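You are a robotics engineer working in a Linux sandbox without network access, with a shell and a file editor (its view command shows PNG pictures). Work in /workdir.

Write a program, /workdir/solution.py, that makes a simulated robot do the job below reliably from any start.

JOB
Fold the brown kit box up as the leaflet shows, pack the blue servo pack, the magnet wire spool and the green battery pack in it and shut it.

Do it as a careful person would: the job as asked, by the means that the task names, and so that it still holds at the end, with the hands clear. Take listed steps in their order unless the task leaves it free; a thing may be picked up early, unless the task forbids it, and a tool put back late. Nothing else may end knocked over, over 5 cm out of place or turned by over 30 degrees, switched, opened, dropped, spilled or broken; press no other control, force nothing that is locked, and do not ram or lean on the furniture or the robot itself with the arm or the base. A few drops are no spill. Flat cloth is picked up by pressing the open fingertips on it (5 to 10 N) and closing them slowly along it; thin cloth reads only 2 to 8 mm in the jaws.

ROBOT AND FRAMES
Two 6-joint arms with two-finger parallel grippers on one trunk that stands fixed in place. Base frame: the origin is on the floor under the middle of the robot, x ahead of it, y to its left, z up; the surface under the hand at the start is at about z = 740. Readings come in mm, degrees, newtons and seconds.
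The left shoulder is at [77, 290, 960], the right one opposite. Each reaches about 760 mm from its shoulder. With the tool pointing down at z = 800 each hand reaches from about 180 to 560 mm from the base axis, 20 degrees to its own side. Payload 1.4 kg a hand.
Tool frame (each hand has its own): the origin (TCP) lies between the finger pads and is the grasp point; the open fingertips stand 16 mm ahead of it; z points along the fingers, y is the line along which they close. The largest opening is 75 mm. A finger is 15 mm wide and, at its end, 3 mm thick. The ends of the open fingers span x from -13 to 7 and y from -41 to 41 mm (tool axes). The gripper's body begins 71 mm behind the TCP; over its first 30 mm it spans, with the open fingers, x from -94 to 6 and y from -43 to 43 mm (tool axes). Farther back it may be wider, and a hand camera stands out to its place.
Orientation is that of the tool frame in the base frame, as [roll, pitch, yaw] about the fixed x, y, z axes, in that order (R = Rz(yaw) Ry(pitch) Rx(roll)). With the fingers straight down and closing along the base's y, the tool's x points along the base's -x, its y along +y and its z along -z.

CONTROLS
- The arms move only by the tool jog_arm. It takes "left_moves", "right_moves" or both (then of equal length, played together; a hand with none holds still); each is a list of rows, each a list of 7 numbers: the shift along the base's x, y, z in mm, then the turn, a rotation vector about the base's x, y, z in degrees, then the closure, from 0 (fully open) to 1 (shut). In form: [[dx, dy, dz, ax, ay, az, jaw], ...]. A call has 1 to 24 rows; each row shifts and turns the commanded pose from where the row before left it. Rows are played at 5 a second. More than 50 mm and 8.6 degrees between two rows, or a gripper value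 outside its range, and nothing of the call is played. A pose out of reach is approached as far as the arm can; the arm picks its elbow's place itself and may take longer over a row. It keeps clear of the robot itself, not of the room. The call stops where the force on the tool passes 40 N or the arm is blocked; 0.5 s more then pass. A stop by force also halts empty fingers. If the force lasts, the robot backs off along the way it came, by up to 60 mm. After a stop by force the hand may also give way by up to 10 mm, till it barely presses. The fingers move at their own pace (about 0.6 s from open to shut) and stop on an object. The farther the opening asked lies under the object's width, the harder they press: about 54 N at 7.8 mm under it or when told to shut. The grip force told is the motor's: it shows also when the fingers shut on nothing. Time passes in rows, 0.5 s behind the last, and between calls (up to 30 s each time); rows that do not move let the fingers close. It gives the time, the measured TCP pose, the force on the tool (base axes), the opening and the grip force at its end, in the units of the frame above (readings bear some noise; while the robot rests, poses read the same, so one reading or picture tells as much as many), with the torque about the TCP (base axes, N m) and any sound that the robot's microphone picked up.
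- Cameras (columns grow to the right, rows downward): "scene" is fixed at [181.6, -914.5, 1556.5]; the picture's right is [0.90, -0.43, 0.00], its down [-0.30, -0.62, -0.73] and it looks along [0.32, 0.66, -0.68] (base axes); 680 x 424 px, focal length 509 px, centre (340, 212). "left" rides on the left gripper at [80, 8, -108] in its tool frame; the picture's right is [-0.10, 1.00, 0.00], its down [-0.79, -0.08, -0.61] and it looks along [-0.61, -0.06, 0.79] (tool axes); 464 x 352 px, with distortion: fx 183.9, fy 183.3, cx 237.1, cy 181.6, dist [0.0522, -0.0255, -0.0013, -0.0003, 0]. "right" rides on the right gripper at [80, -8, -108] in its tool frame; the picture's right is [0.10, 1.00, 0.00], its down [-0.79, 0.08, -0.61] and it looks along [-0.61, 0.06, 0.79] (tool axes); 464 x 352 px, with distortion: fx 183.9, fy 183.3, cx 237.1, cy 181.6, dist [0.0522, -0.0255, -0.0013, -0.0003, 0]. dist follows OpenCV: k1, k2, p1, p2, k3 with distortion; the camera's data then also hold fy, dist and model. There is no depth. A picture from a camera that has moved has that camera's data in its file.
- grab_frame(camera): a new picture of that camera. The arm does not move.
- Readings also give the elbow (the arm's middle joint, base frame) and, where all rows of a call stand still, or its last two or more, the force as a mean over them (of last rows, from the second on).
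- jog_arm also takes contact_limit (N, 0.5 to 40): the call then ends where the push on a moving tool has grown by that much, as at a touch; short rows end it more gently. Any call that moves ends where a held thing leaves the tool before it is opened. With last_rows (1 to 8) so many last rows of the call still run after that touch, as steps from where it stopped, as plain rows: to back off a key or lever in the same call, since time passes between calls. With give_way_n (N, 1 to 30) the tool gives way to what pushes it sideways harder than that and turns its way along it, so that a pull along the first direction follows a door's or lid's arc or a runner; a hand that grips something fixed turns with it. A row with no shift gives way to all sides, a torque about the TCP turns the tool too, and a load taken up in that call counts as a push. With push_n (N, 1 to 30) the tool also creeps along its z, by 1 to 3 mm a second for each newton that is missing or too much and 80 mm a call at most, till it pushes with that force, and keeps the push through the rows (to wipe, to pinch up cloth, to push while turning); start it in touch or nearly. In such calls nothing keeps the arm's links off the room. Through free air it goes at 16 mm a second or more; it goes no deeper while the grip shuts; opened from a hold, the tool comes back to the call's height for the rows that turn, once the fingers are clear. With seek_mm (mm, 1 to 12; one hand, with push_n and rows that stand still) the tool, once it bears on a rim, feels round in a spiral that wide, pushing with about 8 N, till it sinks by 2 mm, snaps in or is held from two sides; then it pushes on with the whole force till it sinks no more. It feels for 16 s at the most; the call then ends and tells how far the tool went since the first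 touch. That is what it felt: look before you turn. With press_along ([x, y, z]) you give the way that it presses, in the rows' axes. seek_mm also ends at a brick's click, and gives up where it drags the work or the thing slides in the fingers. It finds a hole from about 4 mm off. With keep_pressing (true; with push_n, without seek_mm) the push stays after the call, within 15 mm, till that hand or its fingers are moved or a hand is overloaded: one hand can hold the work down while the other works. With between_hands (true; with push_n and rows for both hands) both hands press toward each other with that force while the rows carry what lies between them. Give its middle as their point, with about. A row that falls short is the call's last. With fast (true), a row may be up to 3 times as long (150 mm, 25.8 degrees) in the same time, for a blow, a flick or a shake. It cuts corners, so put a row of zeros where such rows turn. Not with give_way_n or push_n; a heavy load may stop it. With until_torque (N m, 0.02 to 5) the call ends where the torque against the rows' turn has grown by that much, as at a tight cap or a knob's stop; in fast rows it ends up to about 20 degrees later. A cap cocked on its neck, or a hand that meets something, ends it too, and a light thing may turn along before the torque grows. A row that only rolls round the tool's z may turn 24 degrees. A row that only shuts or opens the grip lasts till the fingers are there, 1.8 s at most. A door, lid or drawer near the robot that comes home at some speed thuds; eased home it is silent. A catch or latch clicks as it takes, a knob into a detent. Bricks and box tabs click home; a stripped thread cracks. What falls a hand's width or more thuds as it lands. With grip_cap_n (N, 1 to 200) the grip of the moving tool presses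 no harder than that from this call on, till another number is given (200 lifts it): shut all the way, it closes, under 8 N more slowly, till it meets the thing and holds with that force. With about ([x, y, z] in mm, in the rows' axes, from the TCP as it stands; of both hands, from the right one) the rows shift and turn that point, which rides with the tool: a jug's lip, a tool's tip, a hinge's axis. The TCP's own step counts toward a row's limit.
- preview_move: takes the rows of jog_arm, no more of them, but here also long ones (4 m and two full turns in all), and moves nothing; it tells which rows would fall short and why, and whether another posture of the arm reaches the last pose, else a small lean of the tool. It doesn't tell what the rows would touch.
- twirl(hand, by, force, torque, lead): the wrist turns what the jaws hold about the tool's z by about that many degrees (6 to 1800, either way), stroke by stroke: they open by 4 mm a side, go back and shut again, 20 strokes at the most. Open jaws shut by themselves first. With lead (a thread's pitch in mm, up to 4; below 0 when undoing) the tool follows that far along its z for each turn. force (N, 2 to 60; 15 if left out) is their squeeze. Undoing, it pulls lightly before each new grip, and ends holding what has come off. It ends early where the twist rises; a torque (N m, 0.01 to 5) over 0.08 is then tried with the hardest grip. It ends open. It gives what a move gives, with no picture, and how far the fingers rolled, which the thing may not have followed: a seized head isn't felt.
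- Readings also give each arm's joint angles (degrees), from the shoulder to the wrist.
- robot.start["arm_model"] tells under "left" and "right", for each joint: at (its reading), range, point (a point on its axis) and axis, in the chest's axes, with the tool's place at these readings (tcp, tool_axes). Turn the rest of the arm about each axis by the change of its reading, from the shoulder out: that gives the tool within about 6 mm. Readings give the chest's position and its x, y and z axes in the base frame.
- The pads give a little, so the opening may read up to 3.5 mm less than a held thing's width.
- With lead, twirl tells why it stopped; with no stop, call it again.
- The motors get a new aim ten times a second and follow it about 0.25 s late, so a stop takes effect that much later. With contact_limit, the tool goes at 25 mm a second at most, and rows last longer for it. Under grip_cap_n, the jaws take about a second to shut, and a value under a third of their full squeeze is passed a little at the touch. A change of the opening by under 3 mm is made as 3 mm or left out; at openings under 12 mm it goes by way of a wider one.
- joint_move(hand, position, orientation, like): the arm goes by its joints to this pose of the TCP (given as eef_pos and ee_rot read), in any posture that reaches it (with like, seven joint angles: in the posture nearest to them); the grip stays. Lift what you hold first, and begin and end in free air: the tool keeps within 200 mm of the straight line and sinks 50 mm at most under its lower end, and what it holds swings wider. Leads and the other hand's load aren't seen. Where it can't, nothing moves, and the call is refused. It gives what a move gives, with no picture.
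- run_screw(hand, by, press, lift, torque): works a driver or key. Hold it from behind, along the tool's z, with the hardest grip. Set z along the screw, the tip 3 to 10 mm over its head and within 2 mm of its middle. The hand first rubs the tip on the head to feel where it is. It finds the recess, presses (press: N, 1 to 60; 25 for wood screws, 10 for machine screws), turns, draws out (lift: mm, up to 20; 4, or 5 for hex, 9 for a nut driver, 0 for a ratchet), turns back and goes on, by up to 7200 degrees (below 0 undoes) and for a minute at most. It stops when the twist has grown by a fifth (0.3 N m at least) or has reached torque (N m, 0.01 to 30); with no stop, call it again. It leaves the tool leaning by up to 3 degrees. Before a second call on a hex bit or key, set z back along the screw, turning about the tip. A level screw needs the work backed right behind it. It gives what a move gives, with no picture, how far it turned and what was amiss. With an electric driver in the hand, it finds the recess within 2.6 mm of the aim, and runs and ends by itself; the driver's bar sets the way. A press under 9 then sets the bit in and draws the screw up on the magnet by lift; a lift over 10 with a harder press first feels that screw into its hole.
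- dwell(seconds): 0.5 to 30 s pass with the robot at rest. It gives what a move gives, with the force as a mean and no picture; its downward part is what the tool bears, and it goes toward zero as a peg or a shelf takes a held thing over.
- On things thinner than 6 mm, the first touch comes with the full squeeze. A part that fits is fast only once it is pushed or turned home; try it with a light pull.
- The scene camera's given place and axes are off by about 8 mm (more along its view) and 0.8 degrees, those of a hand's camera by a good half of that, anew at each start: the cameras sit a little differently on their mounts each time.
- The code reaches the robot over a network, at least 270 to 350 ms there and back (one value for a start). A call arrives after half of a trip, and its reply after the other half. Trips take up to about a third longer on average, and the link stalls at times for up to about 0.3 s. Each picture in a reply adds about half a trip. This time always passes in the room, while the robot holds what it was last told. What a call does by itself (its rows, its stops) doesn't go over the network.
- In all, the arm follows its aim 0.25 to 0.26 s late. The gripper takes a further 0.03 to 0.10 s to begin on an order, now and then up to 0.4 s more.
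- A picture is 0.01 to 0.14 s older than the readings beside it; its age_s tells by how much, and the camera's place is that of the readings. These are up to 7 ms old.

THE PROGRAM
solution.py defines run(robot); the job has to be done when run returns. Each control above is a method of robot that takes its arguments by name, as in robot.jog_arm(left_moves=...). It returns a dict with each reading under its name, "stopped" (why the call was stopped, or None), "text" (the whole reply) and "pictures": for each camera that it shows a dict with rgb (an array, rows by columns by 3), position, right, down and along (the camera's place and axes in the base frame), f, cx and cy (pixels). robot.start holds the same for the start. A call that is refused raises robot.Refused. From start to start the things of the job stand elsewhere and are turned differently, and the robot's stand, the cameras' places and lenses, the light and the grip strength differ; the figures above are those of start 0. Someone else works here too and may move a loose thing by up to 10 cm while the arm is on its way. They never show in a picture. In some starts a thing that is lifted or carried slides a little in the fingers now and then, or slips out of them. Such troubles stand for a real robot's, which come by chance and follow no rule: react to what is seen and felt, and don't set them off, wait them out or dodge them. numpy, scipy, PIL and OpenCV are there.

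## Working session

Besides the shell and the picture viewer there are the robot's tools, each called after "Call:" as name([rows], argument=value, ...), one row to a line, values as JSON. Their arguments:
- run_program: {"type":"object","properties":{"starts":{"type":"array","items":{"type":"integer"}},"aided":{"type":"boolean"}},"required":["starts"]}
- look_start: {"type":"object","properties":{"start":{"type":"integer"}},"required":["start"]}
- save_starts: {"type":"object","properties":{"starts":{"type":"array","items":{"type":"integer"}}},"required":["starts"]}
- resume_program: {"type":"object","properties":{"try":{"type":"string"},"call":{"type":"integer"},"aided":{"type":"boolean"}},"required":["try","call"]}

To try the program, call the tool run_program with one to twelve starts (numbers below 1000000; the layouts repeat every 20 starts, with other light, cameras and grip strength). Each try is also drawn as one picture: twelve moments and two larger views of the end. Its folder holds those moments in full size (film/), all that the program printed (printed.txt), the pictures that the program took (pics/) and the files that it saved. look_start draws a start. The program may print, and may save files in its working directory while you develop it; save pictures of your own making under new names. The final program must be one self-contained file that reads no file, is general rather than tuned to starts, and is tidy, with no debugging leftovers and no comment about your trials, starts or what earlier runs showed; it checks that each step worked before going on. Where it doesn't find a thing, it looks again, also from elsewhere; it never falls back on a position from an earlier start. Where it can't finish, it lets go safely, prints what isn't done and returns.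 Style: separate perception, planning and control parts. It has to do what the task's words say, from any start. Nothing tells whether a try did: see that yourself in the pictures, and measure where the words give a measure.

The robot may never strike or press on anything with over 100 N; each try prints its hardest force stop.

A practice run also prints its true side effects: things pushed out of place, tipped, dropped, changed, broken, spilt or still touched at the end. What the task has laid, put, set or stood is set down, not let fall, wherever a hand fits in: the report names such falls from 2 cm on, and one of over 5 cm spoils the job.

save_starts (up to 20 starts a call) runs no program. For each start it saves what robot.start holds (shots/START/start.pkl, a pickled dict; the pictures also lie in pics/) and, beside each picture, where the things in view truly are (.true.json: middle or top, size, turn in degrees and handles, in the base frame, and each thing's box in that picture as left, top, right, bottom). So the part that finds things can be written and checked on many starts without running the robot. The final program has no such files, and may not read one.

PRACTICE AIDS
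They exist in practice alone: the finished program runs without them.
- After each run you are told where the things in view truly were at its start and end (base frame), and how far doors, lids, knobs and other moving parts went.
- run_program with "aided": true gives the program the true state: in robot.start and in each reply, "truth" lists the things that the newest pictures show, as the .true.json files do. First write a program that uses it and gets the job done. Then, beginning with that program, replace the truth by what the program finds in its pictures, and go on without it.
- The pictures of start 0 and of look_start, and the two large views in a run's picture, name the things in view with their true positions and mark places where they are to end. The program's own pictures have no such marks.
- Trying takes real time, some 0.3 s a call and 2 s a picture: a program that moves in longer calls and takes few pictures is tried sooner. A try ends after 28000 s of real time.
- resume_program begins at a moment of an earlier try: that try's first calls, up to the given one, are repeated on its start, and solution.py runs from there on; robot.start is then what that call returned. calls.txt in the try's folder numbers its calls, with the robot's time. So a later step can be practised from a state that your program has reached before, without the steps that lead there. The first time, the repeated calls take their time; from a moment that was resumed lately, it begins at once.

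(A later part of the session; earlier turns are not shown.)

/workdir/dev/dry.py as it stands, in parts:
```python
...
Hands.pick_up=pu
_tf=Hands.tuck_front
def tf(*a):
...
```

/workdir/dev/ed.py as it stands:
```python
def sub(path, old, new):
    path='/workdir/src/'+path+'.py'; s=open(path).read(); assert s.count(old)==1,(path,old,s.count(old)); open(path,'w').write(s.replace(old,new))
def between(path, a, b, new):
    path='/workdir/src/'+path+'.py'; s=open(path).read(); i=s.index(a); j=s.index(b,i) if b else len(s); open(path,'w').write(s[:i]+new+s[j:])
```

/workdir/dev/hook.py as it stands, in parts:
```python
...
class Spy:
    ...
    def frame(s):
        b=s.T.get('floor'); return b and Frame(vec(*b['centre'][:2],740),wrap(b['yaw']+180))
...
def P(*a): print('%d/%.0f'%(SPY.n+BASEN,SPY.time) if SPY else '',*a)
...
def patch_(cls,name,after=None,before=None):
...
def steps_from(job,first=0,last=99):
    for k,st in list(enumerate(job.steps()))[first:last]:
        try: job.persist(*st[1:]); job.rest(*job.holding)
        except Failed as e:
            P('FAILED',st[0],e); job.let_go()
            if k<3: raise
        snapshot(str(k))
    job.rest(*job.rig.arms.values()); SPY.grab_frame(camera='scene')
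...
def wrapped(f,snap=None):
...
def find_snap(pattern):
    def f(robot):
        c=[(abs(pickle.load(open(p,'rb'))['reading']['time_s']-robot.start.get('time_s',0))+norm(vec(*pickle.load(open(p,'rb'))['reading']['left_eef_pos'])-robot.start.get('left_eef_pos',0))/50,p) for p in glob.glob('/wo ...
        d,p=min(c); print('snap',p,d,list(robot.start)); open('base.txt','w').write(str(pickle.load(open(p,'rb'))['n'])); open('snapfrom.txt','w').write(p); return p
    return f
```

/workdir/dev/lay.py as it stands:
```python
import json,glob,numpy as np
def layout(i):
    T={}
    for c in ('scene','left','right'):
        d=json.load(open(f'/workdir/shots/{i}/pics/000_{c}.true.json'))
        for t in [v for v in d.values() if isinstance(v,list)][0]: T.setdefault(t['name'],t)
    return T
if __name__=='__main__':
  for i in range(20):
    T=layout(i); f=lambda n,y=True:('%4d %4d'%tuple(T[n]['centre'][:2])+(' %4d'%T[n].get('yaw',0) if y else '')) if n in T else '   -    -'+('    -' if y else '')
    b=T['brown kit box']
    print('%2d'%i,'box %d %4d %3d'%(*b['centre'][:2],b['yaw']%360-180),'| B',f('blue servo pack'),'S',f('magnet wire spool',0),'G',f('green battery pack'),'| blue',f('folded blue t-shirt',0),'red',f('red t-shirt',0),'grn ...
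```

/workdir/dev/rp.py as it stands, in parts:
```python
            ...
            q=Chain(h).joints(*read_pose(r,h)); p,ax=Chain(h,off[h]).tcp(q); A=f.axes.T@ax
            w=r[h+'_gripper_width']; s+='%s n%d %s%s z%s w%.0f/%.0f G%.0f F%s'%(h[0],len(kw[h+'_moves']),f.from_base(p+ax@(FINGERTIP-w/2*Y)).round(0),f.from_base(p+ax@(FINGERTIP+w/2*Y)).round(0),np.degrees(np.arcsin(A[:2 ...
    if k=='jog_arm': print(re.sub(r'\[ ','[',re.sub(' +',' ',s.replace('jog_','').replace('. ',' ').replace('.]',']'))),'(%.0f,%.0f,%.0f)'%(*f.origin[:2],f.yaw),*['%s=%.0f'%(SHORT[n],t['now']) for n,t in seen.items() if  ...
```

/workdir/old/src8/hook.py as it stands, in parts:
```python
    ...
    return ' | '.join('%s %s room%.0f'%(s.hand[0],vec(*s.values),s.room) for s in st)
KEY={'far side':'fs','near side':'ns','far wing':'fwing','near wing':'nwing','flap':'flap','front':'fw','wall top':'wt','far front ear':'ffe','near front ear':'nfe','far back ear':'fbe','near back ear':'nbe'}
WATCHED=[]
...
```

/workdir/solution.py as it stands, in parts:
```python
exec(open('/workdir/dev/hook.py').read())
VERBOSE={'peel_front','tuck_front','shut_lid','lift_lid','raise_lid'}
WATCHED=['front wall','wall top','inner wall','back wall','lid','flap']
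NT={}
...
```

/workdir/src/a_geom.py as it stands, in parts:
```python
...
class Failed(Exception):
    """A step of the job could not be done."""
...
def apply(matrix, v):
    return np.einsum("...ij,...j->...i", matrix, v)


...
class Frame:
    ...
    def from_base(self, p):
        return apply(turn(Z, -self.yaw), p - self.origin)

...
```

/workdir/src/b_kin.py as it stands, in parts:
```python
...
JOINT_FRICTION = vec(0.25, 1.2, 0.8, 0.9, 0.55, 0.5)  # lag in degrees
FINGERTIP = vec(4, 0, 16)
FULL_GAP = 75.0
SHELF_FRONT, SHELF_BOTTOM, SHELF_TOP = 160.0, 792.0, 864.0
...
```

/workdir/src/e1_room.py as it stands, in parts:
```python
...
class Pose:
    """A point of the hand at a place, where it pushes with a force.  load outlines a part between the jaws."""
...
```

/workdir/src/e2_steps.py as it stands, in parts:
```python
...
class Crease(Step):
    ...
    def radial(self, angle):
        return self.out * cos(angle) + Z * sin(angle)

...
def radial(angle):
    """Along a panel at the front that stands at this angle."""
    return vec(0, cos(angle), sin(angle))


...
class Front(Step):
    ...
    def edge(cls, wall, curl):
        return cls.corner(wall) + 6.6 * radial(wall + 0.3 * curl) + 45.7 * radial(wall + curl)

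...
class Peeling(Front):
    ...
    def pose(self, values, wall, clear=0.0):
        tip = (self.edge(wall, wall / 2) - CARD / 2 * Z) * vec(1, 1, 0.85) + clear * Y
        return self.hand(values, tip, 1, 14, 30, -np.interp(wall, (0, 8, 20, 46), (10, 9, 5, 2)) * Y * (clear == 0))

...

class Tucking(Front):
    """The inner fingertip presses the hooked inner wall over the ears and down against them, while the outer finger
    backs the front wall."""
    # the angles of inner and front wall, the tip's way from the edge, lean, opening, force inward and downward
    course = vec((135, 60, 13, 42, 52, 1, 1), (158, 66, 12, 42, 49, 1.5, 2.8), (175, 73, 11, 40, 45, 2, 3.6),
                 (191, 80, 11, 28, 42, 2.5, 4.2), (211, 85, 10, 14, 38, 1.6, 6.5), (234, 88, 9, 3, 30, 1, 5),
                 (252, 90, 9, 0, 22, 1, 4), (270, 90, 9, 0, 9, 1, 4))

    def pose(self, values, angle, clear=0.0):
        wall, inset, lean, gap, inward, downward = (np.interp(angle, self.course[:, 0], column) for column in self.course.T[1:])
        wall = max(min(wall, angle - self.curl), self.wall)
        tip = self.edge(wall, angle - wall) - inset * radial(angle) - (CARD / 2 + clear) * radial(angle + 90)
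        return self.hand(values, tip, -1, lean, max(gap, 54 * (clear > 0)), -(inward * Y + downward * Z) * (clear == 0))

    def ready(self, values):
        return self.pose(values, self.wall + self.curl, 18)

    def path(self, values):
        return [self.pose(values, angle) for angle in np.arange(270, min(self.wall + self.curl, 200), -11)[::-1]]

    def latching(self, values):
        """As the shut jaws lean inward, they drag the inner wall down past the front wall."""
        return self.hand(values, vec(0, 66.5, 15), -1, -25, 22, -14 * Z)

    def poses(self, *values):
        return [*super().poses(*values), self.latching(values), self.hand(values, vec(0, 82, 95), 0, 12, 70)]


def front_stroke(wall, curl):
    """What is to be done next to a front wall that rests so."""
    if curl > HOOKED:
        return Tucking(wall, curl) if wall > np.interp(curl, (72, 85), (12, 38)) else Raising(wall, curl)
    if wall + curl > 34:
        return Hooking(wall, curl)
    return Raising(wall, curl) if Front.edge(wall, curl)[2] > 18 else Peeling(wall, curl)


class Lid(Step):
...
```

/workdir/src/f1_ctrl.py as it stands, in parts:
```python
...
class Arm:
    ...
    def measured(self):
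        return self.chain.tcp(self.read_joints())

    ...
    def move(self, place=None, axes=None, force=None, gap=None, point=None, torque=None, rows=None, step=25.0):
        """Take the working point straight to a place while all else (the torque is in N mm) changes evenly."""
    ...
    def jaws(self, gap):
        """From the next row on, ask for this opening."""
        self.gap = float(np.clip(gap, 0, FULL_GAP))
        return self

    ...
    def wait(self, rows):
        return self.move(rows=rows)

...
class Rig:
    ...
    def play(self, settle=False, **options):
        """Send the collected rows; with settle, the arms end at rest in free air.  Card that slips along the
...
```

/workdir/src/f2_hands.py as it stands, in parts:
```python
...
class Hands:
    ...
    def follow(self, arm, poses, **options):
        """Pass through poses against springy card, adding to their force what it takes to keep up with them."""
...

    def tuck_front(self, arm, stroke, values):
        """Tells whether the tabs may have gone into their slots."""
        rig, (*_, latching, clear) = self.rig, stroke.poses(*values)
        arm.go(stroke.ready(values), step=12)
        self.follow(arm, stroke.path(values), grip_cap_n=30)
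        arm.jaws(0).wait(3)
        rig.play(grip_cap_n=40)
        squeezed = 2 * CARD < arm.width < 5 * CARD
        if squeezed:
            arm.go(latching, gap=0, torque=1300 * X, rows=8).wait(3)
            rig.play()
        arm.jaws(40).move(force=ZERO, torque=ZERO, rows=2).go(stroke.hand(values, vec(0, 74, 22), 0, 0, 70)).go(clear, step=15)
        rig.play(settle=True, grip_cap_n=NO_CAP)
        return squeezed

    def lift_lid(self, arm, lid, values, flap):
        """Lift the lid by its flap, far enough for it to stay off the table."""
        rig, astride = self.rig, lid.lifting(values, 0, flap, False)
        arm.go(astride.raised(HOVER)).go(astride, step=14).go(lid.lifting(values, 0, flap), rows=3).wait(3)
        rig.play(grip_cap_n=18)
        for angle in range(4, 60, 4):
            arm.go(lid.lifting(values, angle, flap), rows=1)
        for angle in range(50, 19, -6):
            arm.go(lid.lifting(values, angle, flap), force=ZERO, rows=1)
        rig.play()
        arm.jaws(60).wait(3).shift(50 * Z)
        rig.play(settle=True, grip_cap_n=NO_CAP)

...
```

```bash
cd /workdir && cat src/e1_room.py
```

```text
# =====================================================================================================
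# Planning: room for the arms
# =====================================================================================================

HOVER = 72.0           # height at which a fingertip clears the walls
AMPLE_ROOM, FAIR_ROOM, LEAST_ROOM = 24.0, 10.0, -12.0
MOST_LEAD = 110.0      # the robot takes an aim much farther from the tool than this for a blocked arm
REST = {"left": (vec(290, 345, 925), tool_axes(0)), "right": (vec(290, -345, 925), tool_axes(0))}
NOTHING = np.zeros((0, 3))


def other_hand(hand):
    return "left" if hand == "right" else "right"


@dataclass
class Site:
    """The arms, the frame in which poses are given, and what is in the way."""
    chains: dict
    frame: Frame
    slabs: list


@dataclass
class Pose:
    """A point of the hand at a place, where it pushes with a force.  load outlines a part between the jaws."""
    place: np.ndarray
    axes: np.ndarray
    point: np.ndarray
    gap: float = 0.0
    force: np.ndarray = None
    load: np.ndarray = None

    @property
    def push(self):
        return ZERO if self.force is None else self.force

    def raised(self, height):
        return Pose(self.place * vec(1, 1, 0) + height * Z, self.axes, self.point, self.gap)

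    def backed(self, way):
        """Drawn back along the fingers."""
        return Pose(self.place - way * self.axes[..., 2], self.axes, self.point, self.gap)

    def tool(self, frame):
        """The TCP's pose in the base frame."""
        return frame.to_base(self.place - apply(self.axes, self.point)), frame.axes @ self.axes

    def moved(self, old, new):
        """This pose of the old frame, given in the new one."""
        return Pose(new.from_base(old.to_base(self.place)), turn(Z, old.yaw - new.yaw) @ self.axes, self.point, self.gap)


@dataclass
class Stance:
    """A hand, the values chosen for its step, the room that is left, and the balls that its arm passes through."""
    hand: str
    values: tuple
    room: float
    balls: np.ndarray


class Step:
    """Something that a hand does.  poses(kind, *values) lists poses that it passes through; each value has a range
    (least, best, most, the room that it is worth to stay at the best)."""
    hands, kinds, ranges = HANDS, (0, 180), ()

    def poses(self, kind, *values):
        raise NotImplementedError

    def cost(self, values):
        low, best, high, worth = vec(*self.ranges).T
        return (worth * ((values - best) / np.maximum(high - best, best - low)) ** 2).sum(-1)


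def finger_point(axes, direction, gap):
    """The tip (tool frame) of the finger that stands on this side of the hand."""
    side = np.sign(np.sum(axes[..., 1] * direction, -1))
    return FINGERTIP + side[..., None] * Y * gap / 2


def finger_outline(gap):
    """Points on the wedge-shaped fingers, in the tool frame; the first two are their tips."""
    return vec(*[FINGERTIP + side * (gap / 2 + 2) * Y for side in (-1, 1)],
               *[(7 - share * 1.15 * h, side * (gap / 2 + back * (3 + 0.36 * h)), 16 - h)
                 for h in (14, 28, 42, 56, 70, 85) for share in (0, 0.5, 1) for side in (-1, 1) for back in (0, 1)])


def room_to_slabs(slabs, points, radii=0.0):
    return reduce(np.minimum, [(slab.room(points) - radii).min(-1) for slab in slabs], np.full(points.shape[:-2], 99.0))


def arm_clearance(slabs, position, axes, outline, balls):
    """How far an arm and the outline of its hand stay from the slabs and, but for the fingertips, from the table."""
    points = np.concatenate([position[..., None, :] + outline @ np.swapaxes(axes, -1, -2), balls[..., BEHIND_FINGERS, :]], -2)
    radii = np.r_[np.zeros(len(outline)), BALLS[BEHIND_FINGERS, 4]]
    return np.minimum(room_to_slabs(slabs, points, radii), (points[..., 2] - radii - TABLE_Z)[..., 2:].min(-1))


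def assess(site, hand, pose):
    """The room that a pose leaves, and the balls that outline the arm as it is aimed and as it stands."""
    chain, (position, axes) = site.chains[hand], pose.tool(site.frame)
    q, reach = chain.solve(position, axes)
    aim = q + chain.deflection(q, site.frame.to_base(pose.place), apply(site.frame.axes, pose.push))
    balls = chain.balls(np.stack([aim, q]))
    clearance = arm_clearance(site.slabs, position, axes, finger_outline(pose.gap), balls[1])
    if pose.load is not None:
        clearance = np.minimum(clearance, room_to_slabs(site.slabs, site.frame.to_base(pose.load)))
    lead = norm(chain.tcp(aim)[0] - position)
    rooms = [reach + 10, joint_room(aim), *room_to_shelf(balls), AMPLE_ROOM + (MOST_LEAD - 15 - lead) / 4, 12 + 2 * clearance]
    return np.min(rooms, 0), balls


def room_for(site, step, hand, kind, values, avoid=()):
    """The room that a step leaves for a stack of values; avoid lists the other arm's balls in its poses."""
    rooms, balls = zip(*[assess(site, hand, pose) for pose in step.poses(kind, *values.T)])
    rooms += tuple(room_between(own, other[:, None]).min(0) for own in balls for other in avoid)
    return np.minimum(reduce(np.minimum, rooms), AMPLE_ROOM)


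def choose(site, step, hands=None, avoid=()):
    """The stance that suits a step best."""
    low, _, high, _ = vec(*step.ranges).T
    options = [(*search(lambda values: room_for(site, step, hand, kind, values, avoid) - step.cost(values), low, high, 20 + 20 * len(low)),
                hand, kind) for hand in hands or step.hands for kind in step.kinds]
    found, _, hand, kind = max(options, key=lambda option: option[1])
    values = (kind, *map(np.asarray, found))
    return Stance(hand, values, room_for(site, step, hand, kind, found[None], avoid)[0],
                  np.array([assess(site, hand, pose)[1] for pose in step.poses(*values)]))


def rate_stations(site, steps, stations):
    """How well the worst of some steps could be done with the box at each station (x, y, yaw)."""
    site = Site(site.chains, station_frame(stations), site.slabs)
    merits = [np.full(len(stations), AMPLE_ROOM)]
    for step in steps:
        low, _, high, _ = vec(*step.ranges).T
        shares = np.stack([np.arange(12) / 11, (np.arange(12) * 0.382 + 0.5) % 1], -1)
        values = low + (high - low) * shares[:, ::-1][:, -len(low):]
        merits.append(np.max([room_for(site, step, hand, kind, values) - step.cost(values)
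                              for hand in step.hands for kind in step.kinds], (0, 2)))
    return np.min(merits, 0)


def station_frame(stations):
    return Frame((stations * vec(1, 1, 0) + TABLE_Z * Z)[..., None, :], stations[..., 2:])


def choose_station(site, outline, steps, later=()):
    """A frame to which the box can be slid, with more room for steps and if it may be for later ones; None if
    it is best left where it is."""
    here = np.r_[site.frame.origin[:2], site.frame.yaw][None]

    def free(stations, count):
        path = site.frame.toward(station_frame(stations), vec(0, 0.25, 0.5, 0.75, 1)[:, None, None])
        rooms = np.array([room_to_slabs([slab], path.to_base(outline)) for slab in site.slabs])
        return stations[((rooms.min(1) > np.minimum(rooms[:, 0], 2) - 3) & (rooms[:, -1] > 2)).all(0)][:count]

    def merit(stations):
        way = site.frame.apart(station_frame(stations))[:, 0]
        return rate_stations(site, steps, stations) + 0.3 * np.maximum(rate_stations(site, later, stations), -10) - way / 80

    if rate_stations(site, steps, here)[0] >= FAIR_ROOM:
        return None
    random = np.random.default_rng(0)
    stations = np.vstack([here, free(random.uniform((280, -130, -25), (440, 160, 35), (4000, 3)), 70)])
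    best = stations[np.argsort(-merit(stations))[:5]]
    stations = np.vstack([here, best, free(best[random.integers(len(best), size=300)] + random.normal(size=(300, 3)) * (10, 14, 4), 45)])
    merits = merit(stations)
    x, y, yaw = stations[merits.argmax()]
    return Frame(vec(x, y, TABLE_Z), yaw) if merits.max() > merits[0] + 3 else None


def plan_route(site, hand, start, goal, other, outline):
    """Postures that lead from start to goal, over the slabs and around the other arm's balls; None if there are
    none.  outline holds the points of the fingers and of what they carry."""
    chain, lifts = site.chains[hand], np.arange(0, 170, 12.0)
    rest = chain.joints(*REST[hand])
    routes = []
    for via in ([], [(start + goal + 2 * rest) / 4], [np.r_[(goal + rest)[:3] / 2, goal[3:]]], [rest]):
        corners = [start, *via, goal]
        position, axes = chain.tcp(np.vstack([np.linspace(a, b, 14, endpoint=False) for a, b in zip(corners, corners[1:])] + [goal]))
        way = np.r_[0, np.cumsum(norm(np.diff(position, axis=0)))]
        q, reach = chain.solve(position + scaled(Z, lifts)[:, None], axes)
        balls = chain.balls(q)
        clearance = arm_clearance(site.slabs, position + scaled(Z, lifts)[:, None], axes, outline, balls)
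        wanted = 4 + 14 * ramp(np.minimum(way, way[-1] - way), 10, 70)
        rooms = np.min([reach + 18, room_between(balls, other), room_to_shelf(balls) + 4, 12 + 2 * (clearance - wanted)], 0)
        needed = lifts[np.minimum(rooms, 12).argmax(0)]
        lift = (needed - 0.8 * np.maximum(np.abs(way - way[:, None]) - 15, 0)).max(1)
        room = rooms[np.searchsorted(lifts, lift - 1), np.arange(len(way))][2:-2].min()
        routes.append((min(room, 12) - way[-1] / 300, room, np.vstack([chain.joints(position + scaled(Z, lift), axes), goal])))
        if room >= 12:
            break
    _, room, route = max(routes, key=lambda option: option[0])
    return route if room > LEAST_ROOM else None


def viewpoints(site, hand, spot, other):
    """Poses from which a hand's camera can look at a spot."""
    poses = [Pose(spot * vec(1, 1, 0) + apply(turn(Z, yaw), vec(-back, 0, height)), tool_axes(yaw), FINGERTIP, FULL_GAP)
             for yaw in range(-140, 141, 40) for back, height in ((0, 105), (80, 125), (60, 205))]
    rated = [(pose, *assess(site, hand, pose)) for pose in poses]
    return [pose for pose, room, balls in rated if min(room - 8, room_between(balls[1], other) + 4) > FAIR_ROOM]
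```

```bash
cd /workdir && cat > /tmp/e.py <<'E'
exec(open('/workdir/dev/ed.py').read())
sub('e2_steps','''        return self.hand(values, tip, 1, 14, 30, -np.interp(wall, (0, 8, 20, 46), (10, 9, 5, 2)) * Y * (clear == 0))''',
'''        return self.hand(values, tip, 1, 8, 30, -np.interp(wall, (20, 30, 46), (10, 5, 2)) * Y * (clear == 0))''')
between('e2_steps','class Tucking(Front)','def front_stroke','''class Tucking(Front):
    """The inner fingertip presses the hooked inner wall over the ears and down against them, while the outer finger
    backs the front wall.  The fingers work near one end, so that the hand's heel can then press the other end home."""
    ranges = (-4, 0, 4, 4), (-15, 0, 15, 10)
    # the angles of inner and front wall, the tip's way from the edge, lean, opening, force inward and downward
    course = vec((135, 60, 13, 42, 52, 1, 1), (158, 66, 13, 42, 49, 1.5, 2.8), (175, 73, 13, 40, 44, 2, 3.6),
                 (191, 80, 13, 28, 40, 2.5, 4.2), (211, 85, 12, 14, 37, 1.6, 6.5), (234, 88, 10, 3, 30, 1, 5),
                 (252, 90, 9, 0, 22, 1, 4), (270, 90, 9, 0, 9, 1, 4))

    def hand(self, values, tip, *others):
        return super().hand(values, tip - 56 * cos(values[0]) * X, *others)

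    def pose(self, values, angle, clear=0.0):
        wall, inset, lean, gap, inward, downward = (np.interp(angle, self.course[:, 0], column) for column in self.course.T[1:])
        wall = max(min(wall, angle - self.curl), self.wall)
        tip = self.edge(wall, angle - wall) - inset * radial(angle) - (CARD / 2 + clear) * radial(angle + 90)
        return self.hand(values, tip, -1, lean, max(gap, 54 * (clear > 0)), -(inward * Y + downward * Z) * (clear == 0))

    def ready(self, values):
        return self.pose(values, self.wall + self.curl, 18)

    def path(self, values):
        return [self.pose(values, angle) for angle in np.arange(270, min(self.wall + self.curl, 200), -11)[::-1]]

    def pressing(self, values, force, roll=22.0):
        facing, slide, _ = values
        pose = self.hand((facing, slide, roll * cos(facing) + 0 * slide), vec(0, 71.5, 20), 0, 0, 0)
        return Pose(pose.place + apply(pose.axes, HEEL - FINGERTIP), pose.axes, HEEL, 0, -force * Z)

    def parting(self, values):
        return [self.hand(values, vec(0, 74, 22), 0, 0, 70), self.hand(values, vec(0, 82, 95), 0, 12, 70)]

    def poses(self, *values):
        return [*super().poses(*values), self.pressing(values, 28), self.parting(values)[-1]]


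''')
sub('b_kin','FINGERTIP = vec(4, 0, 16)\n','FINGERTIP, HEEL = vec(4, 0, 16), vec(-93, 0, -60)\n')
between('f2_hands','    def tuck_front','    def lift_lid','''    def tuck_front(self, arm, stroke, values):
        """Tells whether the tabs may have gone into their slots."""
        rig = self.rig
        arm.go(stroke.ready(values), step=12)
        self.follow(arm, stroke.path(values), grip_cap_n=30)
        arm.jaws(0).wait(3)
        rig.play()
        squeezed = 2 * CARD < arm.width < 5 * CARD
        if squeezed:
            self.press_home(arm, stroke, values)
        arm.jaws(40).move(force=ZERO, rows=2)
        for pose in stroke.parting(values):
            arm.go(pose, step=15)
        rig.play(settle=True, grip_cap_n=NO_CAP)
        return squeezed

    def press_home(self, arm, stroke, values):
        arm.go(stroke.pressing(values, 0), rows=8).go(stroke.pressing(values, 28), rows=6).wait(2)
        self.rig.play(grip_cap_n=8)

''')
E
python /tmp/e.py
cat > /tmp/exp.py <<'E'
exec(open('/workdir/dev/hook.py').read())
VERBOSE={'peel_front','tuck_front','shut_lid','lift_lid','raise_lid'}
WATCHED=['front wall','wall top','inner wall','back wall','lid','flap','far front ear','near front ear']
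NT={}
def lim(n,k):
    def f(*a):
        NT[n]=NT.get(n,0)+1
        if NT[n]>k: raise Failed('enough')
    patch_(Hands,n,None,f)
lim('tuck_front',2); lim('peel_front',4)
def press_home(self,arm,stroke,values):
    rig=self.rig
    def show(t):
        p,ax=arm.measured(); A=arm.attitude
        P('  ',t,'tip',arm.frame.from_base(p+ax@FINGERTIP).round(0),'heel',arm.frame.from_base(p+ax@HEEL).round(0),'roll %.0f'%np.degrees(np.arcsin(-A[0,2])),'G%.0f'%rig.reading[arm.hand+'_finger_force'])
        return 'click' in str(rig.reading.get('heard'))
    for grip,top in ((8,22),(5,28),(14,28)):
        for roll in (12,top):
            arm.go(stroke.pressing(values,0,roll),rows=4); rig.play(grip_cap_n=grip)
            if show('roll %d'%roll): return
        for f in (10,18,26,32):
            arm.go(stroke.pressing(values,f,top),rows=3); rig.play()
            if show('press %d'%f): return
        arm.jaws(14).wait(2); rig.play()
        if show('eased'): return
        arm.go(stroke.pressing(values,0,12),rows=4); rig.play()
        if show('back'): return
Hands.press_home=press_home
E
cat /tmp/exp.py > solution.py; cat >> solution.py <<'E'
def main(job):
    steps_from(job)
run=wrapped(main)
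E
python dev/dry.py "[12]" | tail -5
cat /tmp/exp.py > solution.py; cat >> solution.py <<'E'
def main(job):
    steps_from(job,3,4)
run=wrapped(main,find_snap('064_start*/snap_2.pkl'))
E
cat dev/dry.py | head -70
```

```text
12 (364,74,-0) 9>17 | (356,53,-26) -14>13 | (378,93,-7) -7>23 | (301,50,24) 8>24 | PRESS_DOWN  l 16 28 1 5 6 22 room 7 | (331,-74,5) -5>24 | PICK_UP blue servo pack l [0, 0] -2 -0 -1 0 3 -1 room 7 44 | SET_DOWN  l [0, 0] -2 -0 -1 0 3 -1 room 7 | end  cpu 38  t=397/1049
"""dry run of solution.py on an ideal fake robot with a crude renderer: catches exceptions, and shows the plans"""
import sys,pickle,os,numpy as np
sys.path.insert(0,'/workdir/dev')
from lay import layout
G={}; exec(open('/workdir/solution.py').read(),G); globals().update({k:v for k,v in G.items() if k[0]!='_'})
class Fake:
    class Refused(Exception): pass
    def __init__(s,i):
        s.start=pickle.load(open(f'/workdir/shots/{i}/start.pkl','rb')); s.r={k:v for k,v in s.start.items() if k not in('arm_model','pictures')}; s.r['stopped']=None; s.r['time_s']=0
    def jog_arm(s,left_moves=None,right_moves=None,**kw):
        for h,m in (('left',left_moves),('right',right_moves)):
            for row in m or []:
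                assert np.isfinite(row).all() and norm(row[:3])<=50 and norm(row[3:6])<=8.6 and 0<=row[6]<=1
                p,a=read_pose(s.r,h); s.r[h+'_eef_pos']=list(p+row[:3]); s.r[h+'_ee_rot']=list(Rotation.from_matrix(turn(row[3:6])@a).as_euler('xyz',degrees=True)); s.r[h+'_gripper_width']=max(75*(1-row[6]),WIDTH[0])
        s.r['time_s']+=.2*len(left_moves or right_moves)+.9
        return dict(s.r)
    def joint_move(s,hand,position,orientation): s.r[hand+'_eef_pos']=position; s.r[hand+'_ee_rot']=orientation; return dict(s.r)
    def grab_frame(s,camera): s.r['time_s']+=.6; return dict(pictures={camera:s.start['pictures'][camera]})
    def dwell(s,seconds): return dict(s.r)
WIDTH=[2]
def fake_survey(w,scene,pictures):
    T=layout(I); b=T['brown kit box']; w.frame=Frame(vec(*b['centre'][:2],740),wrap(b['yaw']+180))
    w.places={p:Frame(vec(*T[p.name]['centre'][:2],740),T[p.name].get('yaw',0)) for p in PARTS}
    rx,ry=RED[I]; x,y=CELLS[...,0],CELLS[...,1]
    w.clutter=[Slab((x<rx-155)|(np.hypot(x-rx,y-ry)<100)|(np.hypot(x-rx-258,y-ry-13)<105)|((y<ry-657)&(x>rx-62)),CLUTTER_HEIGHT)]
    for h in HANDS: w.latest[h]=pictures[h][0].tint(Palette.learn(pictures[h]))
    return True
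def fake_see(w,hand):
    if w.other_cases: w.angles,w.doubts=w.folds(w.other_cases[-1]); w.other_cases=[]
    for k in np.flatnonzero(w.doubts>KNOWN): w.angles[k]+=FIX.get(PANEL_NAMES[k],0)*(w.angles[k]>20)
    w.doubts=np.minimum(w.doubts,2); w.drift=2; return w.frame
FIX={'far side':3,'near side':3,'far wing':3,'near wing':3,**{e.panel:1 for e in EARS}}
RED={0:(295,352),1:(295,301),2:(345,402),3:(295,352),4:(295,301),5:(345,352),6:(345,301),7:(295,301),8:(295,402),9:(395,401),10:(395,302),11:(345,402),12:(295,402),13:(395,402),14:(295,452),15:(345,352),16:(345,452),17:(345,402),18:(295,251),19:(345,452)}
Watch.survey=fake_survey; Watch.see_box=fake_see; Watch.see_parts=lambda w,h,ps:{p:w.place_of(p) for p in ps}
_pu=Hands.pick_up
def pu(h,arm,part,pose,span):
    WIDTH[0]=span; r=_pu(h,arm,part,pose,span); WIDTH[0]=2; return r
Hands.pick_up=pu
_tf=Hands.tuck_front
def tf(*a):
    WIDTH[0]=8; r=_tf(*a); WIDTH[0]=2; return r
Hands.tuck_front=tf
os.makedirs('/tmp/dry',exist_ok=True); so=sys.stdout
for I in eval(sys.argv[1]) if sys.argv[1:] else [15]:
    os.makedirs('/tmp/dry/%d'%I,exist_ok=True); os.chdir('/tmp/dry/%d'%I); G['run'](Fake(I)); sys.stdout=so
    L=open('out.txt').read().splitlines(); print(I,' | '.join(re.sub(r'station \S+ -> | \d+s$','',l.split(' ',1)[1]) for l in L if any(k in l for k in('station','ABORT','STOP','FAILED','end ',)) or (' room ' in l and float(l.split(' room ')[1].split()[0])<8))+'  t='+L[-1].split()[0])
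    if any('CRASH' in l for l in L): print('\n'.join(L[-7:])); break
```

```bash
cd /workdir; ls; cat solution.py | head -100; wc -l src/*; ls runs | tail -20
```

```text
dev
o
old
pics
runs
shots
solution.py
src
start0
t.py
view
exec(open('/workdir/dev/hook.py').read())
VERBOSE={'peel_front','tuck_front','shut_lid','lift_lid','raise_lid'}
WATCHED=['front wall','wall top','inner wall','back wall','lid','flap','far front ear','near front ear']
NT={}
def lim(n,k):
    def f(*a):
        NT[n]=NT.get(n,0)+1
        if NT[n]>k: raise Failed('enough')
    patch_(Hands,n,None,f)
lim('tuck_front',2); lim('peel_front',4)
def press_home(self,arm,stroke,values):
    rig=self.rig
    def show(t):
        p,ax=arm.measured(); A=arm.attitude
        P('  ',t,'tip',arm.frame.from_base(p+ax@FINGERTIP).round(0),'heel',arm.frame.from_base(p+ax@HEEL).round(0),'roll %.0f'%np.degrees(np.arcsin(-A[0,2])),'G%.0f'%rig.reading[arm.hand+'_finger_force'])
        return 'click' in str(rig.reading.get('heard'))
    for grip,top in ((8,22),(5,28),(14,28)):
        for roll in (12,top):
            arm.go(stroke.pressing(values,0,roll),rows=4); rig.play(grip_cap_n=grip)
            if show('roll %d'%roll): return
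        for f in (10,18,26,32):
            arm.go(stroke.pressing(values,f,top),rows=3); rig.play()
            if show('press %d'%f): return
        arm.jaws(14).wait(2); rig.play()
        if show('eased'): return
        arm.go(stroke.pressing(values,0,12),rows=4); rig.play()
        if show('back'): return
Hands.press_home=press_home
def main(job):
    steps_from(job,3,4)
run=wrapped(main,find_snap('064_start*/snap_2.pkl'))
   123 src/a_geom.py
   105 src/b_kin.py
   151 src/c_box.py
   107 src/d1_sight.py
   184 src/d2_fit.py
    67 src/d3_calib.py
    93 src/d4_table.py
   143 src/d5_watch.py
   206 src/e1_room.py
   461 src/e2_steps.py
   210 src/f1_ctrl.py
   242 src/f2_hands.py
   425 src/g_job.py
  2517 total
062_start17
062_start18
062_start3
062_start6
063_start12
063_start15
063_start17
063_start18
063_start3
063_start6
064_start12
064_start15
064_start17
064_start18
064_start3
064_start6
065_start12
066_start12
067_start12
068_start12
```

Call:
resume_program(try="064_start12", call=161, aided=true)

```text
start 12: the program ran to its end; ended at 499 s after 38 calls; force stops 0; side effects: none; picture: runs/069_start12/film.png
truly, at the start (base frame, mm): brown kit box middle [298.0, 78.0, 741.0], turned -145.0 degrees; blue servo pack middle [551.0, 172.0, 752.0], turned 88.0 degrees; brown kit box inside top [299.0, 77.0, 743.0], turned -145.0 degrees; magnet wire spool middle [535.0, 24.0, 751.0], turned -67.0 degrees; green battery pack middle [553.0, -116.0, 751.0], turned 123.0 degrees; brown kit box right back ear middle [266.0, -65.0, 741.0], turned to 0.0 degrees (shut 90.0, open 0.0); brown kit box right lid wing middle [330.0, -139.0, 741.0], turned to 0.0 degrees (shut 90.0, open 0.0); brown kit box right side middle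 [209.0, 16.0, 741.0], turned to -0.0 degrees (shut 90.0, open 0.0); brown kit box back wall middle [355.0, -3.0, 741.0], turned to -0.0 degrees (shut 90.0, open 0.0); brown kit box lid middle [409.0, -80.0, 741.0], turned to 0.0 degrees (shut 90.0, open 0.0); brown kit box front wall middle [241.0, 160.0, 741.0], turned to -0.0 degrees (shut 90.0, open 0.0); brown kit box wall top middle [225.0, 183.0, 741.0], turned to -0.0 degrees (shut 90.0, open 0.0); brown kit box left front ear middle [329.0, 223.0, 741.0], turned to -0.0 degrees (shut 90.0, open 0.0); brown kit box inner wall middle [209.0, 205.0, 741.0], turned to 0.0 degrees (shut 90.0, open 0.0); brown kit box left side middle [387.0, 140.0, 741.0], turned to -0.0 degrees (shut 90.0, open 0.0); brown kit box right front ear middle [151.0, 99.0, 741.0], turned to -0.0 degrees (shut 90.0, open 0.0)
truly, at the end (base frame, mm): brown kit box middle [356.0, 62.0, 741.0], turned 161.0 degrees; blue servo pack middle [551.0, 172.0, 752.0], turned 88.0 degrees; brown kit box inside top [355.0, 61.0, 743.0], turned 161.0 degrees; magnet wire spool middle [606.0, -34.0, 751.0], turned -57.0 degrees; green battery pack middle [555.0, -120.0, 751.0], turned 129.0 degrees; folded blue t-shirt middle [346.0, -350.0, 771.0], turned -89.0 degrees; red t-shirt middle [295.0, 402.0, 775.0], its own corners (two of the hem, then the upper outer ends) [[249.0, 396.0, 743.0], [290.0, 389.0, 741.0], [341.0, 330.0, 741.0], [275.0, 504.0, 741.0]], the middle of its top edge [348.0, 416.0, 747.0], 20% lying open; folded blue t-shirt middle [349.0, -346.0, 750.0], turned -91.0 degrees; brown kit box lid flap middle [262.0, -204.0, 742.0], turned to 0.1 degrees (shut 90.0, open 0.0); brown kit box inner wall middle [406.0, 207.0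, 757.0], turned to -0.5 degrees (shut 90.0, open 0.0); brown kit box right front ear middle [326.0, 151.0, 769.0], turned to 85.2 degrees (shut 90.0, open 0.0); brown kit box wall top middle [397.0, 181.0, 752.0], turned to -0.8 degrees (shut 90.0, open 0.0); brown kit box left lid wing middle [383.0, -155.0, 742.0], turned to 0.1 degrees (shut 90.0, open 0.0); brown kit box front wall middle [388.0, 155.0, 747.0], turned to 11.9 degrees (shut 90.0, open 0.0); brown kit box lid middle [292.0, -120.0, 741.0], turned to -0.0 degrees (shut 90.0, open 0.0); blue tray middle [279.0, -570.0, 757.0], turned -90.0 degrees
truly, parts that move: brown kit box right back ear turns from 90 (shut) to 0 (open) degrees: 0 at the start, 0 to 86 on the way, 85.9 at the end; brown kit box right lid wing turns from 90 (shut) to 0 (open) degrees: 0 at the start, 0 to 0 on the way, 0 at the end; brown kit box right side turns from 90 (shut) to 0 (open) degrees: -0 at the start, -0 to 85 on the way, 84.8 at the end; brown kit box back wall turns from 90 (shut) to 0 (open) degrees: -0 at the start, -0.1 to 0.2 on the way, 0 at the end; brown kit box lid turns from 90 (shut) to 0 (open) degrees: 0 at the start, -0.2 to 0.1 on the way, -0 at the end; brown kit box front wall turns from 90 (shut) to 0 (open) degrees: -0 at the start, -0 to 12.8 on the way, 11.9 at the end; brown kit box wall top turns from 90 (shut) to 0 (open) degrees: -0 at the start, -1.9 to -0 on the way, -0.8 at the end; brown kit box left front ear turns from 90 (shut) to 0 (open) degrees: -0 at the start, -0 to 83.8 on the way, 83.7 at the end
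```

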